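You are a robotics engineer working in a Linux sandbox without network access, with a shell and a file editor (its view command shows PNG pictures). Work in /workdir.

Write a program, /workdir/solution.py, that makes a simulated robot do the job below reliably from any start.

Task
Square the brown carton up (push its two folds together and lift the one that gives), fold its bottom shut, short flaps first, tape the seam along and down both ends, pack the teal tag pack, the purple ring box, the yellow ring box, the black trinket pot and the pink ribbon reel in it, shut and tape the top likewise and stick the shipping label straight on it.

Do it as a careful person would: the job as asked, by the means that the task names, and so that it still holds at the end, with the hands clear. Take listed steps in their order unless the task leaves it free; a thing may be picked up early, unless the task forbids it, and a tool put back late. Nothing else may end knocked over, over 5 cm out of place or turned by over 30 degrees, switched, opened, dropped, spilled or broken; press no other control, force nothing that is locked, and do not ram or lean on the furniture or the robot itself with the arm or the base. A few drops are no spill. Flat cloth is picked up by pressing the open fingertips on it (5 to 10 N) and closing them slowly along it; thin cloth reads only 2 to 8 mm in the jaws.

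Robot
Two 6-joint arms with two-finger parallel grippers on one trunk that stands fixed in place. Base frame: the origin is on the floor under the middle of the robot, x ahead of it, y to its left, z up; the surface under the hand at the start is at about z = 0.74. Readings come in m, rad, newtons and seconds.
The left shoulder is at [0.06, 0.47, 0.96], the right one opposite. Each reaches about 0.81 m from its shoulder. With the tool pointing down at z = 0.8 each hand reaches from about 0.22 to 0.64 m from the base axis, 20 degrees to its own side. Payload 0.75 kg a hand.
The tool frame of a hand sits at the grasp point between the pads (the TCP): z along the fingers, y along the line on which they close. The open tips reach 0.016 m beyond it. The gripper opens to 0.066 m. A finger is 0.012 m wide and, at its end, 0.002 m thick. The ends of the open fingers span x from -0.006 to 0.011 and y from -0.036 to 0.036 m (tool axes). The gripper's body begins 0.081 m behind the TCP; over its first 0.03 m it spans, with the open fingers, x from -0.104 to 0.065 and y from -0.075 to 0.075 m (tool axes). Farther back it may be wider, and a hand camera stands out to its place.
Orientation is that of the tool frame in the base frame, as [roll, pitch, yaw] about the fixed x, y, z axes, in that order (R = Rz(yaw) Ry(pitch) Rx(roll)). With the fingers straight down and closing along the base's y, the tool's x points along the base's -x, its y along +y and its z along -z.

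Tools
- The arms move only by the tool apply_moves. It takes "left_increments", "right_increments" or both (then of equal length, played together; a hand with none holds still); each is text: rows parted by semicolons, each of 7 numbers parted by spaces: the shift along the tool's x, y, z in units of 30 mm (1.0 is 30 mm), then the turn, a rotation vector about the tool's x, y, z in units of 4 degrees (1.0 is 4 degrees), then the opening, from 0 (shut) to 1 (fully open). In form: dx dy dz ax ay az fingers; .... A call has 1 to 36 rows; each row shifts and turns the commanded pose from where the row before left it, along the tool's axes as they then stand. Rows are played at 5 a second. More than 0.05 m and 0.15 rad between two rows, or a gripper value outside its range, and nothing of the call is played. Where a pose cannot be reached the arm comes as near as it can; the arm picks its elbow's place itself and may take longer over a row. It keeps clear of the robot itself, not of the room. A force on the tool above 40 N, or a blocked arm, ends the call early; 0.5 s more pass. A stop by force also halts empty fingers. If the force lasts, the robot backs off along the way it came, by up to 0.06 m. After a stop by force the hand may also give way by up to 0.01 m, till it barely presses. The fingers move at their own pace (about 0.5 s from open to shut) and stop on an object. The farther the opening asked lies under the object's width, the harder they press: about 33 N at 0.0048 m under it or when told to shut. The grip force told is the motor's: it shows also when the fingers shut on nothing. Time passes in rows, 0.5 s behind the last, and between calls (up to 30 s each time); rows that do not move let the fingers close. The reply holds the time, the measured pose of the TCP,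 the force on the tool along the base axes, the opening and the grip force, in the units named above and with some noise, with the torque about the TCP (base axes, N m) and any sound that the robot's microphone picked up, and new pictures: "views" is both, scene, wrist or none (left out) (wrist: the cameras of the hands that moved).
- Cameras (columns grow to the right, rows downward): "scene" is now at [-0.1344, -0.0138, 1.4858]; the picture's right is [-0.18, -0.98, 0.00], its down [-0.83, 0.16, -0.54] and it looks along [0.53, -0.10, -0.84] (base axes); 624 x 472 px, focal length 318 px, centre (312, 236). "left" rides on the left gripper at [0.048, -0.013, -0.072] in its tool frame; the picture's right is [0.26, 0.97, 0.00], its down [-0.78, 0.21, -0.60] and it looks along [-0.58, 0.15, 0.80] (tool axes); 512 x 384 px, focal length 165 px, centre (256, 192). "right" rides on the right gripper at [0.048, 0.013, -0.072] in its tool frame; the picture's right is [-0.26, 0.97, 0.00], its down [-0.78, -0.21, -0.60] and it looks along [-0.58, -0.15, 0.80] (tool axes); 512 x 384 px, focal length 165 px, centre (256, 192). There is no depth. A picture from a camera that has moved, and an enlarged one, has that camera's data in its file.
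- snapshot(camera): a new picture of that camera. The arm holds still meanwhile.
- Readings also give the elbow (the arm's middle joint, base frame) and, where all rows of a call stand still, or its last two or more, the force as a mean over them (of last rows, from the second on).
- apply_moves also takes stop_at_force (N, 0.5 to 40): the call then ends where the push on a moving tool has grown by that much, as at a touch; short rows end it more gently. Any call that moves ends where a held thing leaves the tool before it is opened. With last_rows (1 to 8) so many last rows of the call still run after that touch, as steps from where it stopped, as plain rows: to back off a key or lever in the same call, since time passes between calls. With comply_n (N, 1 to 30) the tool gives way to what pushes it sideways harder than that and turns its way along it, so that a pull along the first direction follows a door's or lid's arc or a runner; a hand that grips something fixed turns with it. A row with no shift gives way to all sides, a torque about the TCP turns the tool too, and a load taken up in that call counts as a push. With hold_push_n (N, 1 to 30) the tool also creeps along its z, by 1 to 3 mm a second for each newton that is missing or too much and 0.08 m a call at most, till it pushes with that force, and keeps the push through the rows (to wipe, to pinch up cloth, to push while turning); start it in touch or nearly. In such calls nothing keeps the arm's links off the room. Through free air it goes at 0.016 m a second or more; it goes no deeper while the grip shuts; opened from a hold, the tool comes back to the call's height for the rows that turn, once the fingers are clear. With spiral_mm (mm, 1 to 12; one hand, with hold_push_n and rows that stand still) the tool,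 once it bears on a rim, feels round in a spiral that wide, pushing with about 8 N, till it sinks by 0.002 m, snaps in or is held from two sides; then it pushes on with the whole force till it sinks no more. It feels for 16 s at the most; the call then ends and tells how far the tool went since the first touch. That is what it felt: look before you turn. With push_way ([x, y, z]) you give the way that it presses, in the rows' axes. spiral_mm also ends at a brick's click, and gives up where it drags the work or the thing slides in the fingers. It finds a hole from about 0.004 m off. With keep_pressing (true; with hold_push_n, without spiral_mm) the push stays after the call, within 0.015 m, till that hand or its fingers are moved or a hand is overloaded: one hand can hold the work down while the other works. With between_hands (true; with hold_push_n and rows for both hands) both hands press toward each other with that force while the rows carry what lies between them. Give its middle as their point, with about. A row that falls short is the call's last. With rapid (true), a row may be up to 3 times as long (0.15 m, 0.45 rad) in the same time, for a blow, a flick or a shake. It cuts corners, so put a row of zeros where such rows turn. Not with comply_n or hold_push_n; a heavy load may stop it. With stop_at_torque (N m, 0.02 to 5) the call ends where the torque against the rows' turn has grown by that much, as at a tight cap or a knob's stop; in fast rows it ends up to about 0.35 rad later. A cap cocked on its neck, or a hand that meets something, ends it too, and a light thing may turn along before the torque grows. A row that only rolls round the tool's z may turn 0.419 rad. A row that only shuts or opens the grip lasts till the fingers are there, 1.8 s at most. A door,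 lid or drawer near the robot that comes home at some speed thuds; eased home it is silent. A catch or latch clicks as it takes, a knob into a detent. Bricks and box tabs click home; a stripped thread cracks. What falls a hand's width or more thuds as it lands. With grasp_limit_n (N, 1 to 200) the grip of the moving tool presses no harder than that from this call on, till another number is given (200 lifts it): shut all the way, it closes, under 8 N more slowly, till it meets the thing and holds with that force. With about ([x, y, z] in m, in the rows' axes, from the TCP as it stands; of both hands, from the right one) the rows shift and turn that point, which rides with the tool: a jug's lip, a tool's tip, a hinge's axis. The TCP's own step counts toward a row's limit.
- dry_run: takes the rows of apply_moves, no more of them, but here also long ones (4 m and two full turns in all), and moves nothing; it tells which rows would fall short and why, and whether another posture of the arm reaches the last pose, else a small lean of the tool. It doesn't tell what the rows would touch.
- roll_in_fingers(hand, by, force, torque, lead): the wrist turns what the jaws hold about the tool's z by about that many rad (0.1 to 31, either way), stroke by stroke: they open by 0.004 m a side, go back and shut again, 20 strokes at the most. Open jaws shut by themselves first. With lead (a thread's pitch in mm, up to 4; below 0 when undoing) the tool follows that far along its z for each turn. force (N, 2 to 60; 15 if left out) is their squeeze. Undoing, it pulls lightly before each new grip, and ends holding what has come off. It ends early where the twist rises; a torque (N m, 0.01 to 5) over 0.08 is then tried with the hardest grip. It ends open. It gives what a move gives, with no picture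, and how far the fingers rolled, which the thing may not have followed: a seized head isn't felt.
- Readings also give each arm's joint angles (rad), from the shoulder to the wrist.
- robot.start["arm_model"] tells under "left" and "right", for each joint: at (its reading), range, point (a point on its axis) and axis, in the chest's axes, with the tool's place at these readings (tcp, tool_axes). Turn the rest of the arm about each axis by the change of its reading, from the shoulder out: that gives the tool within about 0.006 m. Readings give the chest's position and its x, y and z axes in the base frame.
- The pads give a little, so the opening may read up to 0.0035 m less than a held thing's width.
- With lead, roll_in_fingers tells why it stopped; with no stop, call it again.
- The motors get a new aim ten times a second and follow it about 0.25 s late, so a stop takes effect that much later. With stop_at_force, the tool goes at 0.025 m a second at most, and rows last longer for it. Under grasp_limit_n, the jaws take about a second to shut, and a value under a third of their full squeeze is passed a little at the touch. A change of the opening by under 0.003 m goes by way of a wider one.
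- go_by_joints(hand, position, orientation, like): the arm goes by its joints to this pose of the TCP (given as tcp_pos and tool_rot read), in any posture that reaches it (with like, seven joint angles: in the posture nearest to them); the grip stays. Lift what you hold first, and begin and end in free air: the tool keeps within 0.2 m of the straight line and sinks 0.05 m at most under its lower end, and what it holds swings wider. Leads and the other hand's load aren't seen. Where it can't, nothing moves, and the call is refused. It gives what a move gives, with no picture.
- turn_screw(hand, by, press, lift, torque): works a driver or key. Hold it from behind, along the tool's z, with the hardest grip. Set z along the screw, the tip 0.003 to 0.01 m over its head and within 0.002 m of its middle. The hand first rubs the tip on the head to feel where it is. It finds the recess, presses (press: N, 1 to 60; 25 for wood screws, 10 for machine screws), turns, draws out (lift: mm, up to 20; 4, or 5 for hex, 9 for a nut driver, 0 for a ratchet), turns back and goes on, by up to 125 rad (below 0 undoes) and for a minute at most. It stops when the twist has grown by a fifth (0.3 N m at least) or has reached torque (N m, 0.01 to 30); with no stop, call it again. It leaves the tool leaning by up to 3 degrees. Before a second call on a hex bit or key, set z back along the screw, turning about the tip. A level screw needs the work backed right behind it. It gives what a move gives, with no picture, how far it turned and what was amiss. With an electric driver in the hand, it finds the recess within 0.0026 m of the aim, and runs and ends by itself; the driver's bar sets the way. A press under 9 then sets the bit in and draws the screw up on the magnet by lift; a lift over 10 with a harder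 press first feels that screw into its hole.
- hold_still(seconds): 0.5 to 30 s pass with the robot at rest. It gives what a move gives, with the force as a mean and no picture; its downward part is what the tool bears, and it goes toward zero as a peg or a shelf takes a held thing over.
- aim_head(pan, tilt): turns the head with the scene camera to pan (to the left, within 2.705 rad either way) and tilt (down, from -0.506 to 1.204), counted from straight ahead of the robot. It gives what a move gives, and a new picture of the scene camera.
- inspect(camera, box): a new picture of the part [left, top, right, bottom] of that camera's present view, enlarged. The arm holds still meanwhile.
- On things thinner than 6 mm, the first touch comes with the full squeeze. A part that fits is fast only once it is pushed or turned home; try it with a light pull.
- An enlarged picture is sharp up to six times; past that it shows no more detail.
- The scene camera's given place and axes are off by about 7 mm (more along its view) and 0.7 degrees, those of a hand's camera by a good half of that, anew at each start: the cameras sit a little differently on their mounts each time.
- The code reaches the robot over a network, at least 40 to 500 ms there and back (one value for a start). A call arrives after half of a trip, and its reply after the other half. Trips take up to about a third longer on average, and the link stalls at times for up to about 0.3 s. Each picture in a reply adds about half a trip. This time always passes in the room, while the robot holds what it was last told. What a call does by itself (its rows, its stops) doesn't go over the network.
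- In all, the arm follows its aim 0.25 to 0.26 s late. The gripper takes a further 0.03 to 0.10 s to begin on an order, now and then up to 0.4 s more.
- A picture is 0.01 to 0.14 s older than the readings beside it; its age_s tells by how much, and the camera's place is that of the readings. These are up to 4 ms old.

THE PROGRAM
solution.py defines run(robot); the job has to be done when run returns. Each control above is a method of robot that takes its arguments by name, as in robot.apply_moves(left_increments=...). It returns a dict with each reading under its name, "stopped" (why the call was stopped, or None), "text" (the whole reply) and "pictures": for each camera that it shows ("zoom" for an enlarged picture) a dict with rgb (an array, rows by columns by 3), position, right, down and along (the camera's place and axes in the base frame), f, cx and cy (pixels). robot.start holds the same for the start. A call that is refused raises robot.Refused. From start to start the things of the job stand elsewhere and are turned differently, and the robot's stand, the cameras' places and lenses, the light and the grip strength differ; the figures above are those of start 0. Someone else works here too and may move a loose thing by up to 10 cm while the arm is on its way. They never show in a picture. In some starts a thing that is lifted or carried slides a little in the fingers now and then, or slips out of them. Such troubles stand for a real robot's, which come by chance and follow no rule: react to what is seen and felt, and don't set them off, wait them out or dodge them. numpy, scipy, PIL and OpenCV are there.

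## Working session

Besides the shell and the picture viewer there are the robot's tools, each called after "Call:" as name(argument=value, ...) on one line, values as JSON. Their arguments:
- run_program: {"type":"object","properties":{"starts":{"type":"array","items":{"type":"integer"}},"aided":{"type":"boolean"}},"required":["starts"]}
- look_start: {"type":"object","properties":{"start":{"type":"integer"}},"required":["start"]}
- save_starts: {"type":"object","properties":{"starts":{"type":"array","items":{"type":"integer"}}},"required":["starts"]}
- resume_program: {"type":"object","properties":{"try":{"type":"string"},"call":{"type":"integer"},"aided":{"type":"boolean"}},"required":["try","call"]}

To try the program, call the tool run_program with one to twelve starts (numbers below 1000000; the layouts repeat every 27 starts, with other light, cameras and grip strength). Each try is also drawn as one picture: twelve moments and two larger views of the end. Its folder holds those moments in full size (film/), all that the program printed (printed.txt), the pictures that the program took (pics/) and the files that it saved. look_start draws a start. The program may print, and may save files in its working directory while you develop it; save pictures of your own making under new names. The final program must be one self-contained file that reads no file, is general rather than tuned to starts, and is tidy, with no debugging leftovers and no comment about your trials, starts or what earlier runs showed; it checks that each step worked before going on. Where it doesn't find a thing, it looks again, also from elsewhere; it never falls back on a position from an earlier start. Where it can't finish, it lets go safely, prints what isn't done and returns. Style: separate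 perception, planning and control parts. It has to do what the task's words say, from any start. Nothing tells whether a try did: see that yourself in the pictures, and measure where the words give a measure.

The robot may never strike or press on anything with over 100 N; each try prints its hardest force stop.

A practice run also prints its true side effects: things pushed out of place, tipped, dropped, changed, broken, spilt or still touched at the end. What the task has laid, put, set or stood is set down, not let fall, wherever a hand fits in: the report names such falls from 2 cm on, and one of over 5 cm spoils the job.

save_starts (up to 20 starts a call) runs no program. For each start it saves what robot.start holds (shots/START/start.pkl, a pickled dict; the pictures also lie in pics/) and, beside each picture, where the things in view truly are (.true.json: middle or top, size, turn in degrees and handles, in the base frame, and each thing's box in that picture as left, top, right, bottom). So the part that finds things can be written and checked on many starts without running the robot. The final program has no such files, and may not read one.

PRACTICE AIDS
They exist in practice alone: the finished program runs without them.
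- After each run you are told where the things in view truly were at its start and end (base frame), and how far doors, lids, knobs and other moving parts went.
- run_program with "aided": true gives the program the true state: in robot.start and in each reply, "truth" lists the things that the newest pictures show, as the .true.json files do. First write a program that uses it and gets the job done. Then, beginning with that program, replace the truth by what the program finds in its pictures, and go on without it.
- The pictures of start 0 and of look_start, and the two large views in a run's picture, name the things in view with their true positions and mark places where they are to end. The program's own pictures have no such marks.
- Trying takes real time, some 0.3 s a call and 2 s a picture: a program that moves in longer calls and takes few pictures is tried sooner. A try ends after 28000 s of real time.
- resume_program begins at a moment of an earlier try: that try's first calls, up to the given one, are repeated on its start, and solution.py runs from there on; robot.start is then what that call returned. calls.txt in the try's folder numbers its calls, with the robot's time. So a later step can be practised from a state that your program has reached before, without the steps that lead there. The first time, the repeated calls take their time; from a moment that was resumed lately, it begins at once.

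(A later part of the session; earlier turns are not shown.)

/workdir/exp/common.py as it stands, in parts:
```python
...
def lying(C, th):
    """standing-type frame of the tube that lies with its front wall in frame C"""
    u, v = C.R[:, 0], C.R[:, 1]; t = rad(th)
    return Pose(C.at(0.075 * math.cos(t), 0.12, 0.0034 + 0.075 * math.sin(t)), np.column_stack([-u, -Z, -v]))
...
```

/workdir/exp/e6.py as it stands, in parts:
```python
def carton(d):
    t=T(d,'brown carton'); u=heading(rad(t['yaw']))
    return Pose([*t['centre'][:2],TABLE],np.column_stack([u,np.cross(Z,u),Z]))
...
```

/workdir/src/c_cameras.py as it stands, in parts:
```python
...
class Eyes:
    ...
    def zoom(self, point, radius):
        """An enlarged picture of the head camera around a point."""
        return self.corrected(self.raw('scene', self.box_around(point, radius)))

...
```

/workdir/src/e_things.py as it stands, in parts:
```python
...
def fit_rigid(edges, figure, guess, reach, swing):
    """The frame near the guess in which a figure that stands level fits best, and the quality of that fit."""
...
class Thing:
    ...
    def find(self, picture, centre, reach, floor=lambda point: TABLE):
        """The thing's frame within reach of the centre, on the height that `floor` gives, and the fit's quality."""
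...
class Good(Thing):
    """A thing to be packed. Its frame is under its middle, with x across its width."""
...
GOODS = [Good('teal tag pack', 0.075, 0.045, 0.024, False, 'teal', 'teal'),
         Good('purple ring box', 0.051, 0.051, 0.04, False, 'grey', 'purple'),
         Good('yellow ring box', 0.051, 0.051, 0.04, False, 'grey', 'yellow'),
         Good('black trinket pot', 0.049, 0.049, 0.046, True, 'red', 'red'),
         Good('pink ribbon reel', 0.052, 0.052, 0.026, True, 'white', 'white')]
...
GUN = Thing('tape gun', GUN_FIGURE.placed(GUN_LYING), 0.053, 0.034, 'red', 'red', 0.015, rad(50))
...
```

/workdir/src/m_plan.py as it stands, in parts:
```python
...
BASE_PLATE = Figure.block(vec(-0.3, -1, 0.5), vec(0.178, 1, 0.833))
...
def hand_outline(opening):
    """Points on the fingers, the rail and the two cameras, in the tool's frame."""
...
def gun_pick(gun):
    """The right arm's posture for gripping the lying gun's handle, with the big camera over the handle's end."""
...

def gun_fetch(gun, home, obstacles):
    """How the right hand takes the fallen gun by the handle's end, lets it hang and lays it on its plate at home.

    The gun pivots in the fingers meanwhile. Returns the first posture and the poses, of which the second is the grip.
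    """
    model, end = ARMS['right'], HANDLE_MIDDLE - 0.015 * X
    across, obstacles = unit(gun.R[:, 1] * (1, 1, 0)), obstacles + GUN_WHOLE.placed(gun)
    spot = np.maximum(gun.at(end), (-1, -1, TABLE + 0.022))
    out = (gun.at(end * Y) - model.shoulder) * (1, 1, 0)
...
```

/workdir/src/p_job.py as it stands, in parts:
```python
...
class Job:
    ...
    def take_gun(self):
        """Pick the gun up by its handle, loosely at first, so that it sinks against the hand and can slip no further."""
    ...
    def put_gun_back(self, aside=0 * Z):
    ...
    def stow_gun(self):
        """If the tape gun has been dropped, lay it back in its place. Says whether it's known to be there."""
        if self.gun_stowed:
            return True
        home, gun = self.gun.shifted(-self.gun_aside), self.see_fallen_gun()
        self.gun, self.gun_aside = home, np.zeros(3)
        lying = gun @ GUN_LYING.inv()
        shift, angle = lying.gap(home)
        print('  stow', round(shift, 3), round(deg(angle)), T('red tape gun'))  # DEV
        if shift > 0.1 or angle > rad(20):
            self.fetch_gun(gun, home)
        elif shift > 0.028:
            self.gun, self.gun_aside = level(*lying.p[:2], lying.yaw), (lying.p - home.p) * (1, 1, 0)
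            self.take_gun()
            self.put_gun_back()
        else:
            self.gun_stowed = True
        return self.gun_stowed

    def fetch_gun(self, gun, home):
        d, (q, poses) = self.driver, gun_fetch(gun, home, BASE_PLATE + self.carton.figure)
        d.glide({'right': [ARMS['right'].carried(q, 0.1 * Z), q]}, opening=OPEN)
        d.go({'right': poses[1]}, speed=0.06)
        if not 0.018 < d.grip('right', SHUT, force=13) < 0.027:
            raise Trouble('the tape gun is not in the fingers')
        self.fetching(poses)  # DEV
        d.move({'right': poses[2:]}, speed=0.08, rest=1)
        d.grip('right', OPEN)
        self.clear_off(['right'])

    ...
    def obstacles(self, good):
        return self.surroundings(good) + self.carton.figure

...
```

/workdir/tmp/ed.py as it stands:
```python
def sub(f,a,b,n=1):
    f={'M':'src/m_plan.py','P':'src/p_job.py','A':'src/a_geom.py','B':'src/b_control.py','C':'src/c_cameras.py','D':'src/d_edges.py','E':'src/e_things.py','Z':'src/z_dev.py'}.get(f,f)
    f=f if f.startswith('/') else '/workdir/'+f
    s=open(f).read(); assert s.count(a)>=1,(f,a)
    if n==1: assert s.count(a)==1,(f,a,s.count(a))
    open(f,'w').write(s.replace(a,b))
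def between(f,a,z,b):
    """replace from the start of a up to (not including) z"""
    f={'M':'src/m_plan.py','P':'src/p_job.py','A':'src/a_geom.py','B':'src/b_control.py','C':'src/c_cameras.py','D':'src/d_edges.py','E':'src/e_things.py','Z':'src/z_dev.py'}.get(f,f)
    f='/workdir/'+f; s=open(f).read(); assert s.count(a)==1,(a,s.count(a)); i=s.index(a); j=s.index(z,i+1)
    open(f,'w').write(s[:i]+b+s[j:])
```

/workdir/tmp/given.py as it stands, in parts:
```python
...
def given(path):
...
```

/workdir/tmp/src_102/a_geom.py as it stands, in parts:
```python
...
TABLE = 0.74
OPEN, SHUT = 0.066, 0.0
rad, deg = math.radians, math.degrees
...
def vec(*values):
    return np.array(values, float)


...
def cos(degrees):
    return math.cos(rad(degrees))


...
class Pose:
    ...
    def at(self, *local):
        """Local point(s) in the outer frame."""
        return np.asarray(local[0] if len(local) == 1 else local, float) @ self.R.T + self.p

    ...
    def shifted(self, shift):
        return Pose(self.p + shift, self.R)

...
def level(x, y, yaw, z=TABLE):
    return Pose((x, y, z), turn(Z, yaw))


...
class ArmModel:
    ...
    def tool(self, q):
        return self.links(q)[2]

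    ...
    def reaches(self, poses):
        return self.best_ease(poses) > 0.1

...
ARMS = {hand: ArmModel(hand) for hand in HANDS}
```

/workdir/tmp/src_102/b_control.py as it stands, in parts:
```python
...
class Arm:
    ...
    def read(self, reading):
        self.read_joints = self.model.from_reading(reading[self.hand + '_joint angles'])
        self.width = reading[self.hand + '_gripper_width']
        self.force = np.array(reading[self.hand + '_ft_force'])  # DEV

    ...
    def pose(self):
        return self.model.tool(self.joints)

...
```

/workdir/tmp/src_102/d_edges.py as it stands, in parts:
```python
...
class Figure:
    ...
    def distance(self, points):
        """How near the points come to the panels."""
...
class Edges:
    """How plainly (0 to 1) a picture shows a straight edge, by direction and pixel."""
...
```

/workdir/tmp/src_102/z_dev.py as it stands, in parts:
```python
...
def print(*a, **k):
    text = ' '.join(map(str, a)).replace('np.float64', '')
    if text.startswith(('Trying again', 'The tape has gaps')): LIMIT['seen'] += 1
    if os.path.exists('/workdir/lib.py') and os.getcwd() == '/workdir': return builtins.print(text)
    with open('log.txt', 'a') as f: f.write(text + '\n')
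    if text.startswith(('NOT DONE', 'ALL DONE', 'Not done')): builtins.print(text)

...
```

```bash
cd /workdir && cat tmp/given.py; cat exp/lift.py; cat exp/all.py; sed -n 1,171p src/z_dev.py | head -120
```

```text
import json,glob
def given(path):
    d=json.load(open(path[:-4]+'.json')); d['rgb']=cv2.imread(path)[...,::-1].copy()
    pic=Picture.given(d)
    base=sorted(glob.glob(os.path.dirname(path)+'/*zoom.png'))[:3]
    if path.endswith('zoom.png'):
        table = grid(level(0, 0, 0), (0.3, 0.6), (-0.6, 0), 0.004); cols=[]
        for b in base:
            e=json.load(open(b[:-4]+'.json')); e['rgb']=cv2.imread(b)[...,::-1].copy(); p=Picture.given(e); cols.append(p.sample(table)[p.shows(table)])
        c=np.concatenate(cols); pic.gains=Eyes.TABLE_COLOUR/np.median(c[c[:,0]>1.2*c[:,2]],0)
    return pic
DEV['pics']=False
FORCE = 16
def run(robot):
    d = Driver(robot); model = ARMS['right']
    d.right.opening = SHUT
    print('width', d.right.width, robot.start['right_grasp_force'])
    print('grip', d.grip('right', SHUT, force=FORCE), d.reading['right_grasp_force'])
    q = d.right.posture
    d.right.carry(GUN_WEIGHT, GUN_HELD.at(GUN_CENTRE), GUN_HELD.p)
    try:
        d.glide({'right': [model.carried(q, up * Z) for up in (0.06, 0.12)]}, speed=0.05)
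        print('lifted', d.right.width, d.reading['right_grasp_force'])
        for _ in range(3):
            d.call('hold_still', seconds=1); d.call('snapshot', camera='right')
            print(d.right.width, d.reading['right_grasp_force'])
        d.call('inspect', camera='scene', box=[380,120,624,304])
    except Trouble as t:
        print(t, d.right.width, d.reading['text'])
def run(robot):
    carry_on(begin(robot), 13, troubles=5)
# ---- development helpers (not part of the final program) ----
import pickle, base64, time, re
KEYS = set()
np.set_printoptions(precision=4, suppress=True, linewidth=200)
TRUTH = {}; LAST = {}; DEV = dict(n=0, step=0, k=0, pics=True)
def T(name): return TRUTH.get(name)
def angs():
    return ' '.join('%s=%d' % (''.join(w[0] for w in t['name'].split()[2:]), round(t['now'])) for t in TRUTH.values() if 'now' in t and (abs(t['now']) >= 2 or 'wall' in t['name']))
class Counting:
    def __init__(self, robot):
        self._r = robot; self.start = robot.start; self.Refused = robot.Refused
        self.note(robot.start)
    def note(self, r):
        if r.get('truth') is not None:
            TRUTH.clear(); TRUTH.update({t['name']: t for t in r['truth']}); LAST.update(TRUTH)
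    def __getattr__(self, name):
        f = getattr(self._r, name)
        def g(**k):
            DEV['n'] += 1
            r = f(**k); self.note(r)
            for l in r.get('text', '').split('\n'):
                if l.startswith('heard') and l.replace('rip', '').strip('heard:, '): print('  #%d %s' % (DEV['n'], l))
                key = re.sub(r'[-\d.]+', '', l)[:28]
                if key not in KEYS: KEYS.add(key); print('  TEXT #%d %s' % (DEV['n'], l[:300]))
            return r
        return g
def plain(x):
    if isinstance(x, Picture): return ('OBJ', 'Picture', plain({**vars(x), 'rgb': np.zeros(x.rgb.shape[:2] + (0,))}))
    if isinstance(x, (Pose, Carton, Places, Calibration, Roller)): return ('OBJ', type(x).__name__, plain(part(x, 'driver', 'eyes', 'arm')))
    if isinstance(x, dict): return {k: plain(v) for k, v in x.items()}
    if isinstance(x, (list, tuple)): return type(x)(plain(v) for v in x)
    return x
def unplain(x):
    if isinstance(x, tuple) and len(x) == 3 and isinstance(x[0], str) and x[0] == 'OBJ':
        o = object.__new__(globals()[x[1]]); vars(o).update({'taped': False} if x[1] == 'Carton' else {}); vars(o).update(unplain(x[2])); return o
    if isinstance(x, tuple) and len(x) == 3 and isinstance(x[0], str) and x[0] == 'Pose': return Pose(x[1], x[2])
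    if isinstance(x, dict): return {k: unplain(v) for k, v in x.items()}
    if isinstance(x, (list, tuple)): return type(x)(unplain(v) for v in x)
    return x
def part(o, *skip): return {k: v for k, v in vars(o).items() if k not in skip}
class Halt(Exception): pass
LIMIT = dict(troubles=99, seen=0)
def mark(self, tag=''):
    d = self.driver
    if not tag and LIMIT['seen'] >= LIMIT['troubles']: raise Halt()
    st = dict(dev=DEV, job=part(self, 'driver', 'eyes'), eyes=part(self.eyes, 'driver'), arms={h: part(a, 'model') for h, a in d.arms.items()},
              reading={k: v for k, v in d.reading.items() if k != 'pictures'})
    pickle.dump(plain(st), open('ck_%04d%s.pkl' % (DEV['n'], tag), 'wb'))
    print('== step %d call %d t %.0f %s' % (DEV['step'], DEV['n'], d.reading['time'], tag))
def restore(job, st):
    st = unplain(st); DEV.update(st['dev'])
    for k, v in st['job'].items(): setattr(job, k, v)
    if job.label is not None and job.label.p[2] < 0.8: job.label = job.label.shifted(FEEDER_HEIGHT * Z)
    vars(job.eyes).update(st['eyes']); job.driver.reading = st['reading']
    if job.roller: job.roller.driver, job.roller.eyes, job.roller.arm = job.driver, job.eyes, job.driver.right
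    for h, a in st['arms'].items(): vars(job.driver.arms[h]).update(a)
    return st
def begin(robot):
    c = Counting(robot)
    if RESUME is None: JOB[:] = [Job(c)]; return JOB[0]
    st = pickle.loads(base64.b64decode(RESUME)); c.start = st['reading']; c.note(st['reading'])
    job = Job(c); restore(job, st); JOB[:] = [job]; return job
def carry_on(job, last=99, troubles=2):
    LIMIT['troubles'] = troubles if not os.path.exists('/workdir/lib.py') or os.getcwd() != '/workdir' else 99
    try: carry_on_(job, last)
    except Halt: print('NOT DONE: halted in step', DEV['step']); job.mark('end')
def carry_on_(job, last):
    steps = job.steps()
    while DEV['step'] < min(last + 1, len(steps)):
        name, step, rounds = steps[DEV['step']]
        if not job.persist(step, rounds): print('NOT DONE', name); break
        DEV['step'] += 1
    else: print('ALL DONE')
    job.mark('end')
    if DEV['step'] == len(steps): job.withdraw()
def show(self, tag, hands=HANDS):
    d = self.driver
    print('  [%s]' % tag, ' | '.join('%s e%s F%s w%.1f' % (h[0], ((d.arms[h].pose.p - d.arms[h].aim.p) * 1000).round(0), d.arms[h].force.round(0), d.arms[h].width * 1000) for h in hands), angs())
def told(self, c, q):
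    err = ''
    for n, k in (('brown carton', 0), ('brown carton back wall', 1)):
        if T(n):
            s = 1 - 2 * k; p = c.walls.at(s * HALF_WIDTH * heading(rad(c.shear)) + s * CARD / 2 * Y)
            err = 'err %s' % ((p - T(n)['centre']) * 1000).round(0); break
    print('  SEE %s %.3f %.3f %.0f sh%.0f fl %s q%.2f |' % (c.stance + 'T' * c.taped, c.x, c.y, deg(c.yaw), c.shear, np.round(c.values[4:]).astype(int), q), err, angs())
def told_roll(self, gun, force, seen):
    d = self.driver; M = Pose(gun.p, turn(Z, bearing(gun.R[:, 2]) + math.pi / 2)); G = d.right.pose @ seen; g = truegun(G); h = seen.inv()
    mm = lambda v: (np.asarray(v) * 1000).round().astype(int)
    lean = lambda F: deg(math.atan2(*(M.R.T @ F.R[:, 0])[[0, 2]] * (1, -1)))
    print('   roll %s l%.0f f%s e%s' % (mm(JOB[0].carton.mouth.local(gun.p))[::2], lean(gun), (M.R.T @ force)[::2].round(1), mm(M.local(G.p))), g and 'true%s l%.0f' % (mm(M.local(g.p)), lean(g)),
          'give%s trim%s a%.0f q%.2f w%.1f' % (mm(M.R.T @ d.right.pose.R @ self.give), mm(self.trim), deg(math.atan2(-h.R[2, 2], h.R[0, 2])), self.quality, d.right.width * 1000), d.heard[7:])
def note_tape(picture, name, rgb, blue, aside, taped):
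    if not DEV['pics']: return
    keep(picture, 't%04d' % DEV['n']); cv2.imwrite('t%04d_%s.png' % (DEV['n'], name[:4].strip()), cv2.resize(rgb.clip(0, 255).astype(np.uint8), None, fx=3, fy=3)[..., ::-1])
    row = taped.mean(1) > 0.5
    print('  tape', name, (blue[aside < 0.011].mean(0) - np.median(blue[aside > 0.042]))[::8 if name == 'seam' else 3].round(2), 'across', np.flatnonzero(row)[[0, -1]] * 2 - 60 if row.any() else None)
def snap(self, tag):
    if not DEV['pics']: return
    self.show(tag)
    for cam in HANDS: keep(self.eyes.look(cam), 'l%04d_%s' % (DEV['n'], cam))
    keep(self.eyes.zoom(self.carton.mouth.p, 0.13), 'l%04d_scene' % DEV['n']); print('  ', T('shipping label'), 'L', self.driver.left.pose.p)
    pickle.dump(plain({h: a.pose for h, a in self.driver.arms.items()}), open('l%04d.pkl' % DEV['n'], 'wb'))
Job.snap = snap
Job.fetching = lambda self, poses: None
Job.mark, Job.show, Job.told, Roller.told_roll = mark, show, told, told_roll
JOB = []
def note(m, text='', quiet=False):
    if DEV['pics']:
        DEV['k'] += 1; cv2.imwrite('v%04d_%d.jpg' % (DEV['n'], DEV['k']), overlay(m, text=text)[..., ::-1])
        if not quiet: keep(m.picture, 'p%04d' % DEV['n'])
def note_thing(t, F, q, s):
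    o = T(t.name) or T('red ' + t.name); c = F.at(GUN_LYING.at(-0.142, 0.051, 0)) if t is GUN else F.p
    print('  %s %s %.0f q%.2f c%.2f' % (t.name.split()[0], F.p.round(3), deg(F.yaw), q, s), 'err %s' % ((c - o['centre'])[:2] * 1000).round() if o else '')
def keep(pic, name):
    pickle.dump((cv2.imencode('.png', pic.rgb)[1], pic.pose.p, pic.pose.R, pic.f, pic.centre, pic.gains, pic.arms), open('%s.pic' % name, 'wb')); return pic
def loadpic(path):
    rgb, p, R, *rest = pickle.load(open(path, 'rb')); return Picture(rgb if rgb.ndim == 3 else cv2.imdecode(rgb, 1), Pose(p, R), *rest)
def truegun(guess):
    """true gun frame (origin roller centre) from truth"""
    t = T('red tape gun')
```

```bash
cd /workdir && sed -n 395,428p src/p_job.py && sed -n 978,992p src/p_job.py && grep -n "gun_aside\|stow_gun\|gun_stowed" src/*.py && cat tmp/ed.py && cat build.py && ./mont.py tmp/v.png 3 0.6 runs/102_start102/pics/442_zoom.png runs/102_start102/pics/454_zoom.png runs/102_start102/pics/461_zoom.png
```

```text
    # ---- Shutting and taping ----

    def seal(self):
        carton = self.see_carton()
        folded, placed = min(carton.left, carton.right), carton.is_at(self.closing, 0.025, 8)
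        if folded > 70 and placed and self.is_taped():
            return True
        if not self.stow_gun():
            return False
        if folded > 10 and not (placed and gun_room(carton.mouth) > 0.08):
            self.carry(carton, 0 * Z, -10, 60, 0.02)
        elif folded > 70:
            self.driver.glide({'left': straddle(carton.mouth, 0.07)}, opening=OPEN)
            self.confirm_carton()
            self.bear_down(straddle(carton.mouth, 0))
            self.tape()
        elif max(carton.left, carton.right) > 20:
            self.fold()
            self.tape()
        elif carton.left > -15 or carton.right > -35:
            self.pinch()
            self.splay(self.closing)
        elif not placed:
            self.pinch()
            self.set_down(self.closing, 0.006)
        elif carton.near < 20 or self.creased < 1 + (carton.near < 52):  # from the head, 30 degrees look much like 74
            self.crease_short_flaps()
        else:
            self.fold()
            self.tape()
        return False

    def crease_short_flaps(self):
        """Fold the short flaps far in, so that they stay half shut."""
        self.clear_off()


def run(robot):
    job = Job(robot)
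    steps = job.steps()
    for k, (name, step, rounds) in enumerate(steps):
        if not job.persist(step, rounds):
            print('Not done: %s.' % '; '.join(name for name, _, _ in steps[k:]))
            break
    else:
        print('The carton is packed, taped and labelled.')
    job.withdraw()
src/p_job.py:18:        self.gun_aside = np.zeros(3)  # how far the tape gun has been laid out of the way
src/p_job.py:19:        self.gun_stowed = True  # False from going for the tape gun until it's laid back
src/p_job.py:35:                ('put the tape gun back', self.stow_gun, 4)]
src/p_job.py:162:        if not self.stow_gun():
src/p_job.py:179:        elif self.places.gun_shift(self.gun).any() and not self.gun_aside.any():
src/p_job.py:402:        if not self.stow_gun():
src/p_job.py:516:        self.gun_stowed = False
src/p_job.py:540:            self.gun, self.gun_aside = self.gun.shifted(aside - self.gun_aside), aside
src/p_job.py:553:            self.gun_stowed = d.right.width > 0.015
src/p_job.py:559:    def stow_gun(self):
src/p_job.py:561:        if self.gun_stowed:
src/p_job.py:563:        home, gun = self.gun.shifted(-self.gun_aside), self.see_fallen_gun()
src/p_job.py:564:        self.gun, self.gun_aside = home, np.zeros(3)
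src/p_job.py:571:            self.gun, self.gun_aside = level(*lying.p[:2], lying.yaw), (lying.p - home.p) * (1, 1, 0)
src/p_job.py:575:            self.gun_stowed = True
src/p_job.py:576:        return self.gun_stowed
src/p_job.py:663:        if not self.stow_gun():
def sub(f,a,b,n=1):
    f={'M':'src/m_plan.py','P':'src/p_job.py','A':'src/a_geom.py','B':'src/b_control.py','C':'src/c_cameras.py','D':'src/d_edges.py','E':'src/e_things.py','Z':'src/z_dev.py'}.get(f,f)
    f=f if f.startswith('/') else '/workdir/'+f
    s=open(f).read(); assert s.count(a)>=1,(f,a)
    if n==1: assert s.count(a)==1,(f,a,s.count(a))
    open(f,'w').write(s.replace(a,b))
def between(f,a,z,b):
    """replace from the start of a up to (not including) z"""
    f={'M':'src/m_plan.py','P':'src/p_job.py','A':'src/a_geom.py','B':'src/b_control.py','C':'src/c_cameras.py','D':'src/d_edges.py','E':'src/e_things.py','Z':'src/z_dev.py'}.get(f,f)
    f='/workdir/'+f; s=open(f).read(); assert s.count(a)==1,(a,s.count(a)); i=s.index(a); j=s.index(z,i+1)
    open(f,'w').write(s[:i]+b+s[j:])
#!/usr/bin/env python3
"""build.py exp/x.py [runs/NNN/ck_tag.pkl]  -> solution.py (dev build)"""
import sys,glob,base64
src=''.join(open(f).read() for f in sorted(glob.glob('/workdir/src/*.py')))
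res=None
if len(sys.argv)>2:
    res=base64.b64encode(open(glob.glob(sys.argv[2])[0],'rb').read()).decode()
src+='\nRESUME = %r\n'%res+open(sys.argv[1]).read()
open('/workdir/solution.py','w').write(src)
compile(src,'solution.py','exec')
```

View /workdir/tmp/v.png

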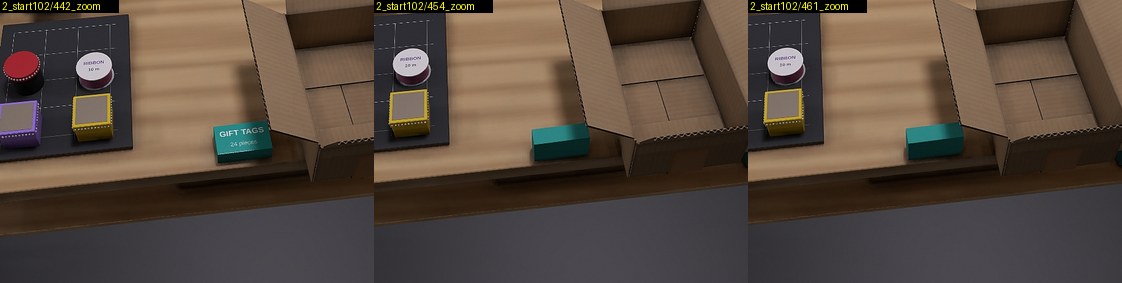

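```bash
cd /workdir && python3 - <<'EOF'
import sys; sys.path.insert(0,'tmp')
from ed import *
# gun
between('P','        if shift > 0.1 or angle > rad(20):\n','    def fetch_gun(','''        if shift < 0.028 and angle < rad(20):
            self.gun_stowed = True
        elif is_at_hand(lying, BASE_PLATE + self.carton.figure):
            self.gun = level(*lying.p[:2], lying.yaw)
            try:
                self.take_gun()
            finally:
                self.gun = home
            self.put_gun_back()
        else:
            self.fetch_gun(gun, home)
        return self.gun_stowed

''')
sub('M','''def gun_fetch(gun, home, obstacles):''','''def is_at_hand(gun, obstacles):
    """Whether the fallen gun lies so that the right hand can pick it up as usual."""
    if gun.R[2, 2] < cos(18) or abs(gun.yaw) > GUN.swing:
        return False
    try:
        grip = ARMS['right'].tool(gun_pick(level(*gun.p[:2], gun.yaw)))
    except Trouble:
        return False
    poses = [grip.shifted(up * Z) for up in (0.13, 0.06, 0)]
    return ARMS['right'].reaches(poses) and obstacles.distance(np.concatenate([pose.at(hand_outline(OPEN)) for pose in poses])) > 0.005


def gun_fetch(gun, home, obstacles):''')
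EOF
grep -n "def reaches" -A14 src/a_geom.py; grep -n "def carried" -A14 src/a_geom.py; grep -n "def level" -A4 src/a_geom.py; sed -n 1,206p src/d_edges.py | grep -n "class Match" -A95; cat runs/102_start108/printed.txt; sed -n 176,200p runs/102_start108/calls.txt | cut -c1-150
```

```text
222:    def reaches(self, poses):
223-        return self.best_ease(poses) > 0.1
224-
225-    def carried(self, q, shift):
226-        """The posture that shifts the tool, as far as it can, without moving the wrist's joints."""
227-        goal = self.tool(q).p + shift
228-        low, high = self.LOW[:3] + (0, 0.02, 0.4), self.HIGH[:3] - 0.02
229-        arm = optimize.least_squares(lambda a: self.tool(np.r_[a, q[3:]]).p - goal, np.clip(q[:3], low, high), bounds=(low, high))
230-        return np.r_[arm.x, q[3:]]
231-
232-    def legs(self, q, goal):
233-        """The way to the goal, as (posture, whether the wrist straightens on the way to it). Only its bend changes then."""
234-        if abs(q[4] - goal[4]) < 0.1 or q[4] * goal[4] > 0 and abs(goal[4]) > min(self.STRAIGHT, abs(q[4])):
235-            return [(goal, False)]
236-        before = q + (goal - q) * min(1, q[4] / (q[4] - goal[4]))
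225:    def carried(self, q, shift):
226-        """The posture that shifts the tool, as far as it can, without moving the wrist's joints."""
227-        goal = self.tool(q).p + shift
228-        low, high = self.LOW[:3] + (0, 0.02, 0.4), self.HIGH[:3] - 0.02
229-        arm = optimize.least_squares(lambda a: self.tool(np.r_[a, q[3:]]).p - goal, np.clip(q[:3], low, high), bounds=(low, high))
230-        return np.r_[arm.x, q[3:]]
231-
232-    def legs(self, q, goal):
233-        """The way to the goal, as (posture, whether the wrist straightens on the way to it). Only its bend changes then."""
234-        if abs(q[4] - goal[4]) < 0.1 or q[4] * goal[4] > 0 and abs(goal[4]) > min(self.STRAIGHT, abs(q[4])):
235-            return [(goal, False)]
236-        before = q + (goal - q) * min(1, q[4] / (q[4] - goal[4]))
237-        after = before.copy()
238-        before[4], after[4] = np.clip((q[4], goal[4]), -0.3, 0.3)
239-        return [(before, False), (after, True), (goal, False)]
109:def level(x, y, yaw, z=TABLE):
110-    return Pose((x, y, z), turn(Z, yaw))
111-
112-
113-def nudge(six):
110:class Match:
111-    """The values for which a shape (a function from values to a Figure) lies best on a picture's edges."""
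112-
113-    STEP, SPACING = 0.005, 0.007
114-
115-    def __init__(self, edges, shape, guess, doubt):
116-        self.edges, self.picture, self.shape = edges, edges.picture, shape
117-        self.guess, self.doubt = np.array(guess, float), np.array(doubt, float)
118-        self.values = self.guess.copy()
119-        figure = shape(self.guess)
120-        self.stations = figure.stations(self.SPACING)
121-        self.scale = self.picture.f / self.picture.pose.local(figure.lines.mean((0, 1)))[2]
122-        self.size = np.linalg.norm(np.ptp(figure.lines.reshape(-1, 3), axis=0)) / 2
123-        self.wide = edges.spread(0.6 * self.STEP * self.scale)
124-        self.quality = self.score = 0.0
125-
126-    def view(self, values):
127-        """The figure's points, their lines' directions in the picture, and how much each point counts.
128-
129-        Points that fall together in the picture share one count.
130-        """
131-        figure = self.shape(values)
132-        points, ends = figure.points(self.stations), figure.lines[self.stations[0]]
133-        run = self.picture.pixels(ends[:, 1]) - self.picture.pixels(ends[:, 0])
134-        tangents = run / (np.linalg.norm(run, axis=1, keepdims=True) + 1e-9)
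135-        seen = ~figure.hides(points, self.picture.pose.p)
136-        pixels = self.picture.pixels(points[seen]) / (self.SPACING * self.scale)
137-        pairs = spatial.cKDTree(np.c_[pixels, 2 * tangents[seen] ** 2]).query_pairs(0.7, output_type='ndarray')
138-        weight = np.zeros(len(points))
139-        weight[seen] = 1 / (1 + np.bincount(pairs.ravel(), minlength=seen.sum()))
140-        return points, tangents, weight
141-
142-    def rough(self, values):
143-        """How well the lines lie near edges. Long lines count less than their length, as other things have long edges too."""
144-        points, tangents, weight = self.view(values)
145-        lengths = np.bincount(self.stations[0], weight)[self.stations[0]]
146-        return (self.edges.read(self.wide, *self.picture.pixels(points).T, tangents) - 0.3) @ (weight * np.sqrt(20 / (lengths + 4)))
147-
148-    def places(self, reach, swing, count):
149-        """The best few values that differ from the guess by a level shift and a turn (the first three values)."""
150-        steps = np.arange(-round(reach / self.STEP), round(reach / self.STEP) + 1) * self.STEP
151-        shifts = np.stack(np.meshgrid(steps, steps, [0], indexing='ij'), -1) @ self.picture.pose.R
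152-        turns = np.linspace(-swing, swing, 1 + 2 * math.ceil(swing / min(0.2, 2 * self.STEP / self.size)))
153-        scores = []
154-        for angle in turns:
155-            points, tangents, weight = self.view(self.guess + angle * np.eye(len(self.guess))[2])
156-            used = np.flatnonzero(weight)[::1 + np.count_nonzero(weight) // 200]
157-            local = self.picture.pose.local(points[used]).T.astype(np.float32)[:, None, None]
158-            x, y, z = local + np.moveaxis(shifts, -1, 0).astype(np.float32)
159-            z = np.maximum(z, 0.01)
160-            x, y = (float(centre) + float(self.picture.f) * side / z for centre, side in zip(self.picture.centre, (x, y)))
161-            scores.append(self.edges.read(self.wide, x, y, tangents[used]) @ weight[used] * weight.sum() / weight[used].sum())
162-        scores = np.array(scores)
163-        peaks = np.argwhere(scores == ndimage.maximum_filter(scores, 5))
164-        best = peaks[np.argsort(-scores[tuple(peaks.T)])[:count]]
165-        return [np.r_[self.guess[:3] + (steps[i], steps[j], turns[k]), self.guess[3:]] for k, i, j in best
166-                if scores.max() - scores[k, i, j] <= 0.25 * abs(scores.max())]
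167-
168-    def scan(self, values, index, options):
169-        """The values with one of them set to the best of its options."""
170-        trials = np.tile(values, (len(options), 1))
171-        trials[:, index] = options
172-        offs = (options - self.guess[index]) / self.doubt[index]
173-        return trials[np.argmax([self.rough(trial) for trial in trials] - 0.6 * offs ** 2)]
174-
175-    def refine(self, values):
176-        """Draw the lines onto the nearest edges, looking less and less far to their sides."""
177-        sides = np.arange(-12, 12.1, 0.5)
178-        for window in np.geomspace(max(2.0, self.STEP * self.scale), 1.5, 12):
179-            points, tangents, weight = self.view(values)
180-            pixels, normals = self.picture.pixels(points), tangents[:, ::-1] * (-1, 1)
181-            weight = weight * self.edges.read(self.edges.known, *pixels.T, tangents)
182-            found = self.edges.read(self.edges.sharp, *(pixels.T[..., None] + normals.T[..., None] * sides), tangents[:, None])
183-            pull = found * np.exp(-0.5 * (sides / window) ** 2)
184-            miss = pull @ sides / (pull.sum(1) + 1e-6)
185-            trust = np.sqrt(weight * pull.max(1)) / (2 * window)
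186-            slopes = np.transpose([((self.picture.pixels(self.shape(values + step).points(self.stations)) - pixels) * normals).sum(1)
187-                                   for step in 1e-3 * np.diag(self.doubt)]) / 1e-3
188-            change = np.linalg.lstsq(np.r_[slopes * trust[:, None], np.eye(len(values))],
189-                                     np.r_[1.3 * miss * trust, (self.guess - values) / self.doubt], rcond=None)[0]
190-            values = values + change * self.doubt
191-        plain = (found * np.exp(-0.5 * (sides / max(2.0, 0.002 * self.scale)) ** 2)).max(1)
192-        return values, (plain - Edges.CHANCE) @ weight, plain @ weight / (weight.sum() + 10)
193-
194-    def solve(self, starts=None, scanned=None):
195-        """Refine from each start, trying the options in {index: options} on the way, and keep the best."""
196-        results = []
197-        for values in [self.guess] if starts is None else starts:
198-            for _ in range(2 if scanned else 1):
199-                for index, options in (scanned or {}).items():
200-                    values = self.scan(values, index, options)
201-                values, score, quality = self.refine(values)
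202-            results.append((values, score, quality))
203-        self.values, self.score, self.quality = max(results, key=lambda result: result[1])
204-        return self
205-
Trying again, as a move ended early: stopped in row 12 (right hand): the held thing left the tool; the commanded pose is now the measured one.
Trying again, as a move ended early: stopped in row 13 (right hand): the held thing left the tool; the commanded pose is now the measured one.
Trying again, as the tape gun is not to be seen.
Trying again, as the tape gun is not to be seen.
Trying again, as the tape gun is not to be seen.
Trying again, as the tape gun is not to be seen.
Trying again, as the tape gun is not to be seen.
Trying again, as the tape gun is not to be seen.
Trying again, as the tape gun is not to be seen.
Trying again, as the tape gun is not to be seen.
Trying again, as the tape gun is not to be seen.
Trying again, as the tape gun is not to be seen.
Trying again, as the tape gun is not to be seen.
Trying again, as the tape gun is not to be seen.
Trying again, as the tape gun is not to be seen.
Trying again, as the tape gun is not to be seen.
Not done: shut and tape the bottom; turn the carton over; open the top; pack the teal tag pack; pack the purple ring box; pack the yellow ring box; pack the black trinket pot; pack the pink ribbon reel; shut and tape the top; stick the label on; put the tape gun back.
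176 367.2 s apply_moves
177 368.8 s hold_still
178 368.9 s snapshot
179 372.6 s apply_moves
180 373.9 s apply_moves
181 381.9 s apply_moves
182 383.7 s apply_moves
183 384.9 s hold_still
184 385.7 s apply_moves
185 385.9 s inspect
186 387.1 s inspect
187 391.5 s inspect
188 398.6 s apply_moves
189 400.7 s apply_moves
190 403.9 s apply_moves
191 411.8 s apply_moves
192 415.1 s apply_moves
193 416.1 s apply_moves
194 419.4 s apply_moves
195 419.6 s inspect
196 420.7 s inspect
197 421.8 s apply_moves
198 421.9 s inspect
199 426.1 s apply_moves
200 426.3 s snapshot
```

```bash
cd /workdir && ./py <<'EOF'
exec(open('tmp/given.py').read())
import io, contextlib
flat=GOODS[0]; side=Good('teal tag pack',0.075,0.024,0.045,False,'teal','teal'); end=Good('teal tag pack',0.045,0.024,0.075,False,'teal','teal')
def test(pic,c,floor):
    out=[]
    for g in (flat,side,end):
        with contextlib.redirect_stdout(io.StringIO()):
            f,q=g.find(pic,c,0.13,floor)
            if f is None: out.append('none'); continue
            f2,q2=fit_rigid(Edges(pic),g.body,f,0.012,rad(10))
        out.append('%s %.0f q%.2f body %s q%.2f'%(f.p.round(3),deg(f.yaw),q,f2.p.round(3)[:2],q2))
    return ' | '.join(out)
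for n in (442,454,461,484):
    print(n,test(given('runs/102_start102/pics/%d_zoom.png'%n),vec(0.3,-0.08,TABLE),lambda p:TABLE))
for r in range(99,111):
    fs=sorted(glob.glob('runs/102_start%d/pics/*zoom.png'%r))
    print(r,test(given(fs[3]),vec(0.42,0.16,TABLE),lambda p:TABLE+0.008))
EOF
```

```text
442 [ 0.31  -0.087  0.74 ] 2 q0.51 body [ 0.322 -0.087] q0.64 | [ 0.318 -0.086  0.74 ] 1 q0.41 body [ 0.309 -0.085] q0.46 | [ 0.298 -0.07   0.74 ] -1 q0.38 body [ 0.297 -0.07 ] q0.37
454 [ 0.308 -0.089  0.74 ] 0 q0.47 body [ 0.308 -0.089] q0.47 | [ 0.308 -0.086  0.74 ] 1 q0.57 body [ 0.308 -0.087] q0.63 | [ 0.289 -0.071  0.74 ] 2 q0.43 body [ 0.289 -0.071] q0.46
461 [ 0.309 -0.089  0.74 ] 1 q0.47 body [ 0.308 -0.089] q0.44 | [ 0.307 -0.065  0.74 ] 1 q0.42 body [ 0.307 -0.065] q0.39 | [ 0.289 -0.07   0.74 ] 1 q0.43 body [ 0.289 -0.071] q0.46
484 [ 0.309 -0.087  0.74 ] -1 q0.52 body [ 0.308 -0.088] q0.49 | [ 0.308 -0.065  0.74 ] 1 q0.40 body [ 0.308 -0.086] q0.64 | [ 0.289 -0.069  0.74 ] -0 q0.49 body [ 0.289 -0.07 ] q0.49
99 [0.482 0.109 0.748] 2 q0.62 body [0.482 0.11 ] q0.62 | [0.472 0.126 0.748] -4 q0.38 body [0.472 0.107] q0.50 | [0.431 0.088 0.748] 3 q0.40 body [0.431 0.089] q0.30
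100 [0.518 0.209 0.748] -2 q0.66 body [0.518 0.209] q0.69 | [0.49  0.203 0.748] -1 q0.49 body [0.504 0.202] q0.31 | [0.463 0.175 0.748] -3 q0.41 body [0.473 0.179] q0.28
101 [0.358 0.174 0.748] -90 q0.67 body [0.359 0.175] q0.70 | [0.358 0.16  0.748] 90 q0.39 body [0.358 0.169] q0.47 | [0.338 0.153 0.748] 90 q0.43 body [0.337 0.162] q0.38
102 [0.542 0.159 0.748] -0 q0.63 body [0.542 0.159] q0.66 | [0.519 0.149 0.748] -15 q0.38 body [0.528 0.155] q0.40 | [0.487 0.133 0.748] -0 q0.40 body [0.487 0.134] q0.28
103 [0.529 0.099 0.748] 0 q0.65 body [0.529 0.099] q0.66 | [0.501 0.095 0.748] 1 q0.53 body [0.511 0.096] q0.47 | [0.474 0.078 0.748] 0 q0.40 body [0.484 0.079] q0.29
104 [0.502 0.128 0.748] -0 q0.65 body [0.503 0.128] q0.67 | [0.493 0.124 0.748] -1 q0.48 body [0.492 0.125] q0.50 | [0.45  0.131 0.748] 0 q0.41 body [0.45  0.131] q0.33
105 [0.476 0.208 0.748] -1 q0.63 body [0.477 0.209] q0.63 | [0.467 0.201 0.748] -2 q0.46 body [0.46  0.202] q0.46 | [0.419 0.204 0.748] -19 q0.17 body [0.409 0.207] q0.27
106 [0.535 0.171 0.748] 2 q0.61 body [0.536 0.171] q0.63 | [0.507 0.164 0.748] 2 q0.54 body [0.52  0.167] q0.39 | [0.485 0.144 0.748] -16 q0.32 body [0.488 0.143] q0.11
107 [0.542 0.16  0.748] -1 q0.65 body [0.543 0.16 ] q0.69 | [0.514 0.154 0.748] -1 q0.54 body [0.526 0.155] q0.43 | [0.487 0.161 0.748] -0 q0.41 body [0.487 0.161] q0.32
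108 [0.504 0.098 0.748] -0 q0.64 body [0.504 0.099] q0.66 | [0.494 0.095 0.748] -1 q0.47 body [0.494 0.096] q0.52 | [0.454 0.113 0.748] -90 q0.29 body [0.444 0.114] q0.28
109 [0.521 0.156 0.748] 1 q0.50 body [0.54  0.158] q0.67 | [0.485 0.118 0.748] -3 q0.42 body [0.485 0.119] q0.32 | [0.459 0.157 0.748] -0 q0.40 body [0.469 0.159] q0.34
110 [0.379 0.067 0.748] 87 q0.67 body [0.379 0.068] q0.65 | [0.352 0.076 0.748] -95 q0.40 body [0.365 0.076] q0.40 | [0.357 0.07  0.748] -92 q0.40 body [0.364 0.06 ] q0.31
```

```bash
cd /workdir && grep -l "BACK" runs/*/log.txt | wc -l; grep -h "BACK" runs/*/log.txt | cut -c1-260 | tail -30; grep -h "not in the fingers\|held thing left" runs/09[5-9]*/printed.txt runs/10*/printed.txt | sort | uniq -c
```

```text
3
  BACK right teal tag pack 0.0 [ 0.323 -0.02   0.761] pointing [-0.    0.26 -0.97] {'name': 'teal tag pack', 'centre': [0.374, 0.04, 0.752], 'size': [0.075, 0.045, 0.024], 'yaw': -89.0, 'tilt': 0, 'foot_top_z': [0.74, 0.764]}
  BACK right teal tag pack 0.0 [ 0.314 -0.014  0.78 ] pointing [ 0.02  0.29 -0.96] {'name': 'teal tag pack', 'centre': [0.33, -0.005, 0.752], 'size': [0.075, 0.045, 0.024], 'yaw': -88.0, 'tilt': 0, 'foot_top_z': [0.74, 0.764]}
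  BACK left yellow ring box 0.0 [0.407 0.09  0.874] pointing [-0.   -0.28 -0.96] {'name': 'yellow ring box', 'centre': [0.405, 0.089, 0.768], 'size': [0.051, 0.051, 0.04], 'yaw': 1.0, 'tilt': 0, 'foot_top_z': [0.748, 0.788]}
  BACK left purple ring box 0.0483 [0.326 0.187 0.869] pointing [ 0.    0.42 -0.91] {'name': 'purple ring box', 'centre': [0.332, 0.199, 0.852], 'size': [0.051, 0.051, 0.04], 'yaw': -90.0, 'tilt': 0, 'foot_top_z': [0.832, 0.872]}
  BACK left purple ring box 0.0482 [0.328 0.187 0.865] pointing [ 0.01  0.43 -0.9 ] {'name': 'purple ring box', 'centre': [0.334, 0.199, 0.846], 'size': [0.051, 0.051, 0.04], 'yaw': -90.0, 'tilt': 0, 'foot_top_z': [0.826, 0.866]}
  BACK left purple ring box 0.0484 [0.332 0.186 0.863] pointing [ 0.    0.43 -0.9 ] {'name': 'purple ring box', 'centre': [0.338, 0.196, 0.846], 'size': [0.051, 0.051, 0.04], 'yaw': -90.0, 'tilt': 0, 'foot_top_z': [0.826, 0.866]}
      2 Trying again, as a flap is not in the fingers.
      1 Trying again, as a move ended early: stopped in row 12 (right hand): the held thing left the tool; the commanded pose is now the measured one.
      1 Trying again, as a move ended early: stopped in row 13 (right hand): the held thing left the tool; the commanded pose is now the measured one.
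      2 Trying again, as a move ended early: stopped in row 14 (right hand): the held thing left the tool; the commanded pose is now the measured one.
      1 Trying again, as a move ended early: stopped in row 8 (right hand): the held thing left the tool; the commanded pose is now the measured one.
      1 Trying again, as a move ended early: stopped in row 9 (right hand): the held thing left the tool; the commanded pose is now the measured one.
      4 Trying again, as the teal tag pack is not in the fingers.
```

```bash
cd /workdir && cat runs/102_start102/printed.txt | cut -c1-150; grep -h "no longer where" runs/099*/printed.txt runs/10*/printed.txt | sort | uniq -c; grep -h -B1 "   off" runs/09[2-4]*/log.txt | grep -v "^--" | paste - - | awk '{print}' | sed 's/  */ /g' | sort | awk 'NR%4==0' | cut -c1-130 | head -90; nproc
```

```text
Trying again, as a move ended early: stopped in row 8 (right hand): the held thing left the tool; the commanded pose is now the measured one.
Trying again, as the teal tag pack is no longer where it was seen.
Trying again, as the teal tag pack is not in the fingers.
Trying again, as the teal tag pack is no longer where it was seen.
Trying again, as the teal tag pack is not in the fingers.
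Trying again, as the teal tag pack is not in the fingers.
Trying again, as the teal tag pack is not in the fingers.
Not done: pack the teal tag pack; pack the purple ring box; pack the yellow ring box; pack the black trinket pot; pack the pink ribbon reel; shut and 
      2 Trying again, as the black trinket pot is no longer where it was seen.
      1 Trying again, as the pink ribbon reel is no longer where it was seen.
      2 Trying again, as the purple ring box is no longer where it was seen.
      8 Trying again, as the teal tag pack is no longer where it was seen.
 black [ 0.319 -0.022 0.74 ] 0 q0.45 c0.00 err [-5. -4.]	 off [ 1. -2. 0.]
 black [ 0.322 -0.02 0.74 ] 0 q0.44 c0.00 err [-0. 2.]	 off [-1. -2. 0.]
 black [ 0.417 -0.234 0.748] -0 q0.47 c0.00 err [-1. 1.]	 off [-6. 3. 0.]
 black [ 0.42 -0.242 0.748] 0 q0.46 c0.00 err [-2. -1.]	 off [-3. -3. 0.]
 black [ 0.423 -0.283 0.748] -0 q0.44 c0.00 err [-0. -2.]	 off [-0. 7. 0.]
 black [0.309 0.086 0.748] 0 q0.49 c0.00 err [ 1. -1.]	 off [0. 1. 0.]
 black [0.402 0.26 0.748] -0 q0.47 c0.00 err [-1. -1.]	 off [1. 2. 0.]
 black [0.411 0.207 0.748] -0 q0.42 c0.00 err [-2. 3.]	 off [0. 1. 0.]
 pink [ 0.319 -0.033 0.74 ] -0 q0.54 c0.00 err [ 7. -3.]	 off [2. 1. 0.]
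 pink [ 0.405 -0.296 0.748] -0 q0.52 c0.00 err [-1. -3.]	 off [-3. 3. 0.]
 pink [ 0.409 -0.322 0.748] 1 q0.49 c0.00 err [-0. -1.]	 off [ 1. -3. 0.]
 pink [ 0.41 -0.341 0.748] 0 q0.51 c0.00 err [-3. -4.]	 off [ 1. -1. 0.]
 pink [0.397 0.061 0.748] 0 q0.52 c0.00 err [-4. -1.]	 off [1. 0. 0.]
 pink [0.406 0.085 0.748] -0 q0.58 c0.00 err [-2. -2.]	 off [-3. -1. 0.]
 pink [0.411 0.163 0.748] -0 q0.49 c0.00 err [-2. 4.]	 off [-0. -1. 0.]
 purple [ 0.309 -0.002 0.748] -89 q0.54 c0.00 err [ 1. -2.]	 off [-0. -0. 0.]
 purple [ 0.31 -0.285 0.748] 1 q0.49 c0.00 err [ 1. -1.]	 off [3. 4. 0.]
 purple [ 0.312 -0.256 0.748] -4 q0.52 c0.00 err [-1. -3.]	 off [3. 4. 0.]
 purple [ 0.318 -0.021 0.74 ] -89 q0.56 c0.00 err [0. 3.]	 off [ 1. -1. 0.]
 purple [ 0.321 -0.044 0.74 ] 1 q0.45 c0.00 err [-4. -4.]	 off [ 1. -3. 0.]
 purple [0.309 0.162 0.748] 2 q0.52 c0.00 err [-3. 1.]	 off [1. 2. 0.]
 purple [0.32 0.159 0.748] -89 q0.57 c0.00 err [ 1. -3.]	 off [ 1. -1. 0.]
 purple [0.393 0.203 0.748] 1 q0.59 c0.00 err [ 3. -5.]	 off [ 1. -0. 0.]
 teal [ 0.321 -0.02 0.74 ] -1 q0.63 c0.00 err [ 1. -3.]	 off [-0. -0. 0.]
 teal [ 0.322 -0.093 0.74 ] -0 q0.66 c0.00 err [ 0. -0.]	 off [-0. 1. 0.]
 teal [ 0.363 -0.247 0.748] -1 q0.55 c0.00 err [-4. 0.]	 off [-1. 1. 0.]
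 teal [ 0.364 -0.269 0.748] -1 q0.52 c0.00 err [-3. -6.]	 off [-3. 1. 0.]
 teal [ 0.368 -0.23 0.748] -0 q0.56 c0.00 err [-7. -5.]	 off [0. 1. 0.]
 teal [0.358 0.257 0.748] 90 q0.66 c0.00 err [ 4. -2.]	 off [-1. -0. 0.]
 teal [0.485 0.206 0.748] -2 q0.66 c0.00 err [-1. -3.]	 off [1. 1. 0.]
 teal [0.493 0.153 0.748] -2 q0.67 c0.00 err [-2. 2.]	 off [ 0. -1. 0.]
 yellow [ 0.312 -0.298 0.748] -1 q0.57 c0.00 err [-7. -2.]	 off [-2. 1. 0.]
 yellow [ 0.314 -0.293 0.748] -1 q0.54 c0.00 err [ 5. -4.]	 off [3. 3. 0.]
 yellow [ 0.316 -0.039 0.74 ] -89 q0.54 c0.00 err [-4. 0.]	 off [ 2. -2. 0.]
 yellow [ 0.32 -0.328 0.748] 3 q0.52 c0.00 err [-2. -1.]	 off [4. 0. 0.]
 yellow [0.293 0.201 0.748] 1 q0.51 c0.00 err [ 3. -5.]	 off [ 1. -1. 0.]
 yellow [0.317 0.062 0.748] -90 q0.58 c0.00 err [-2. 0.]	 off [-4. -1. 0.]
 yellow [0.407 0.088 0.748] -0 q0.47 c0.00 err [ 3. -0.]	 off [0. 2. 0.]
2
```

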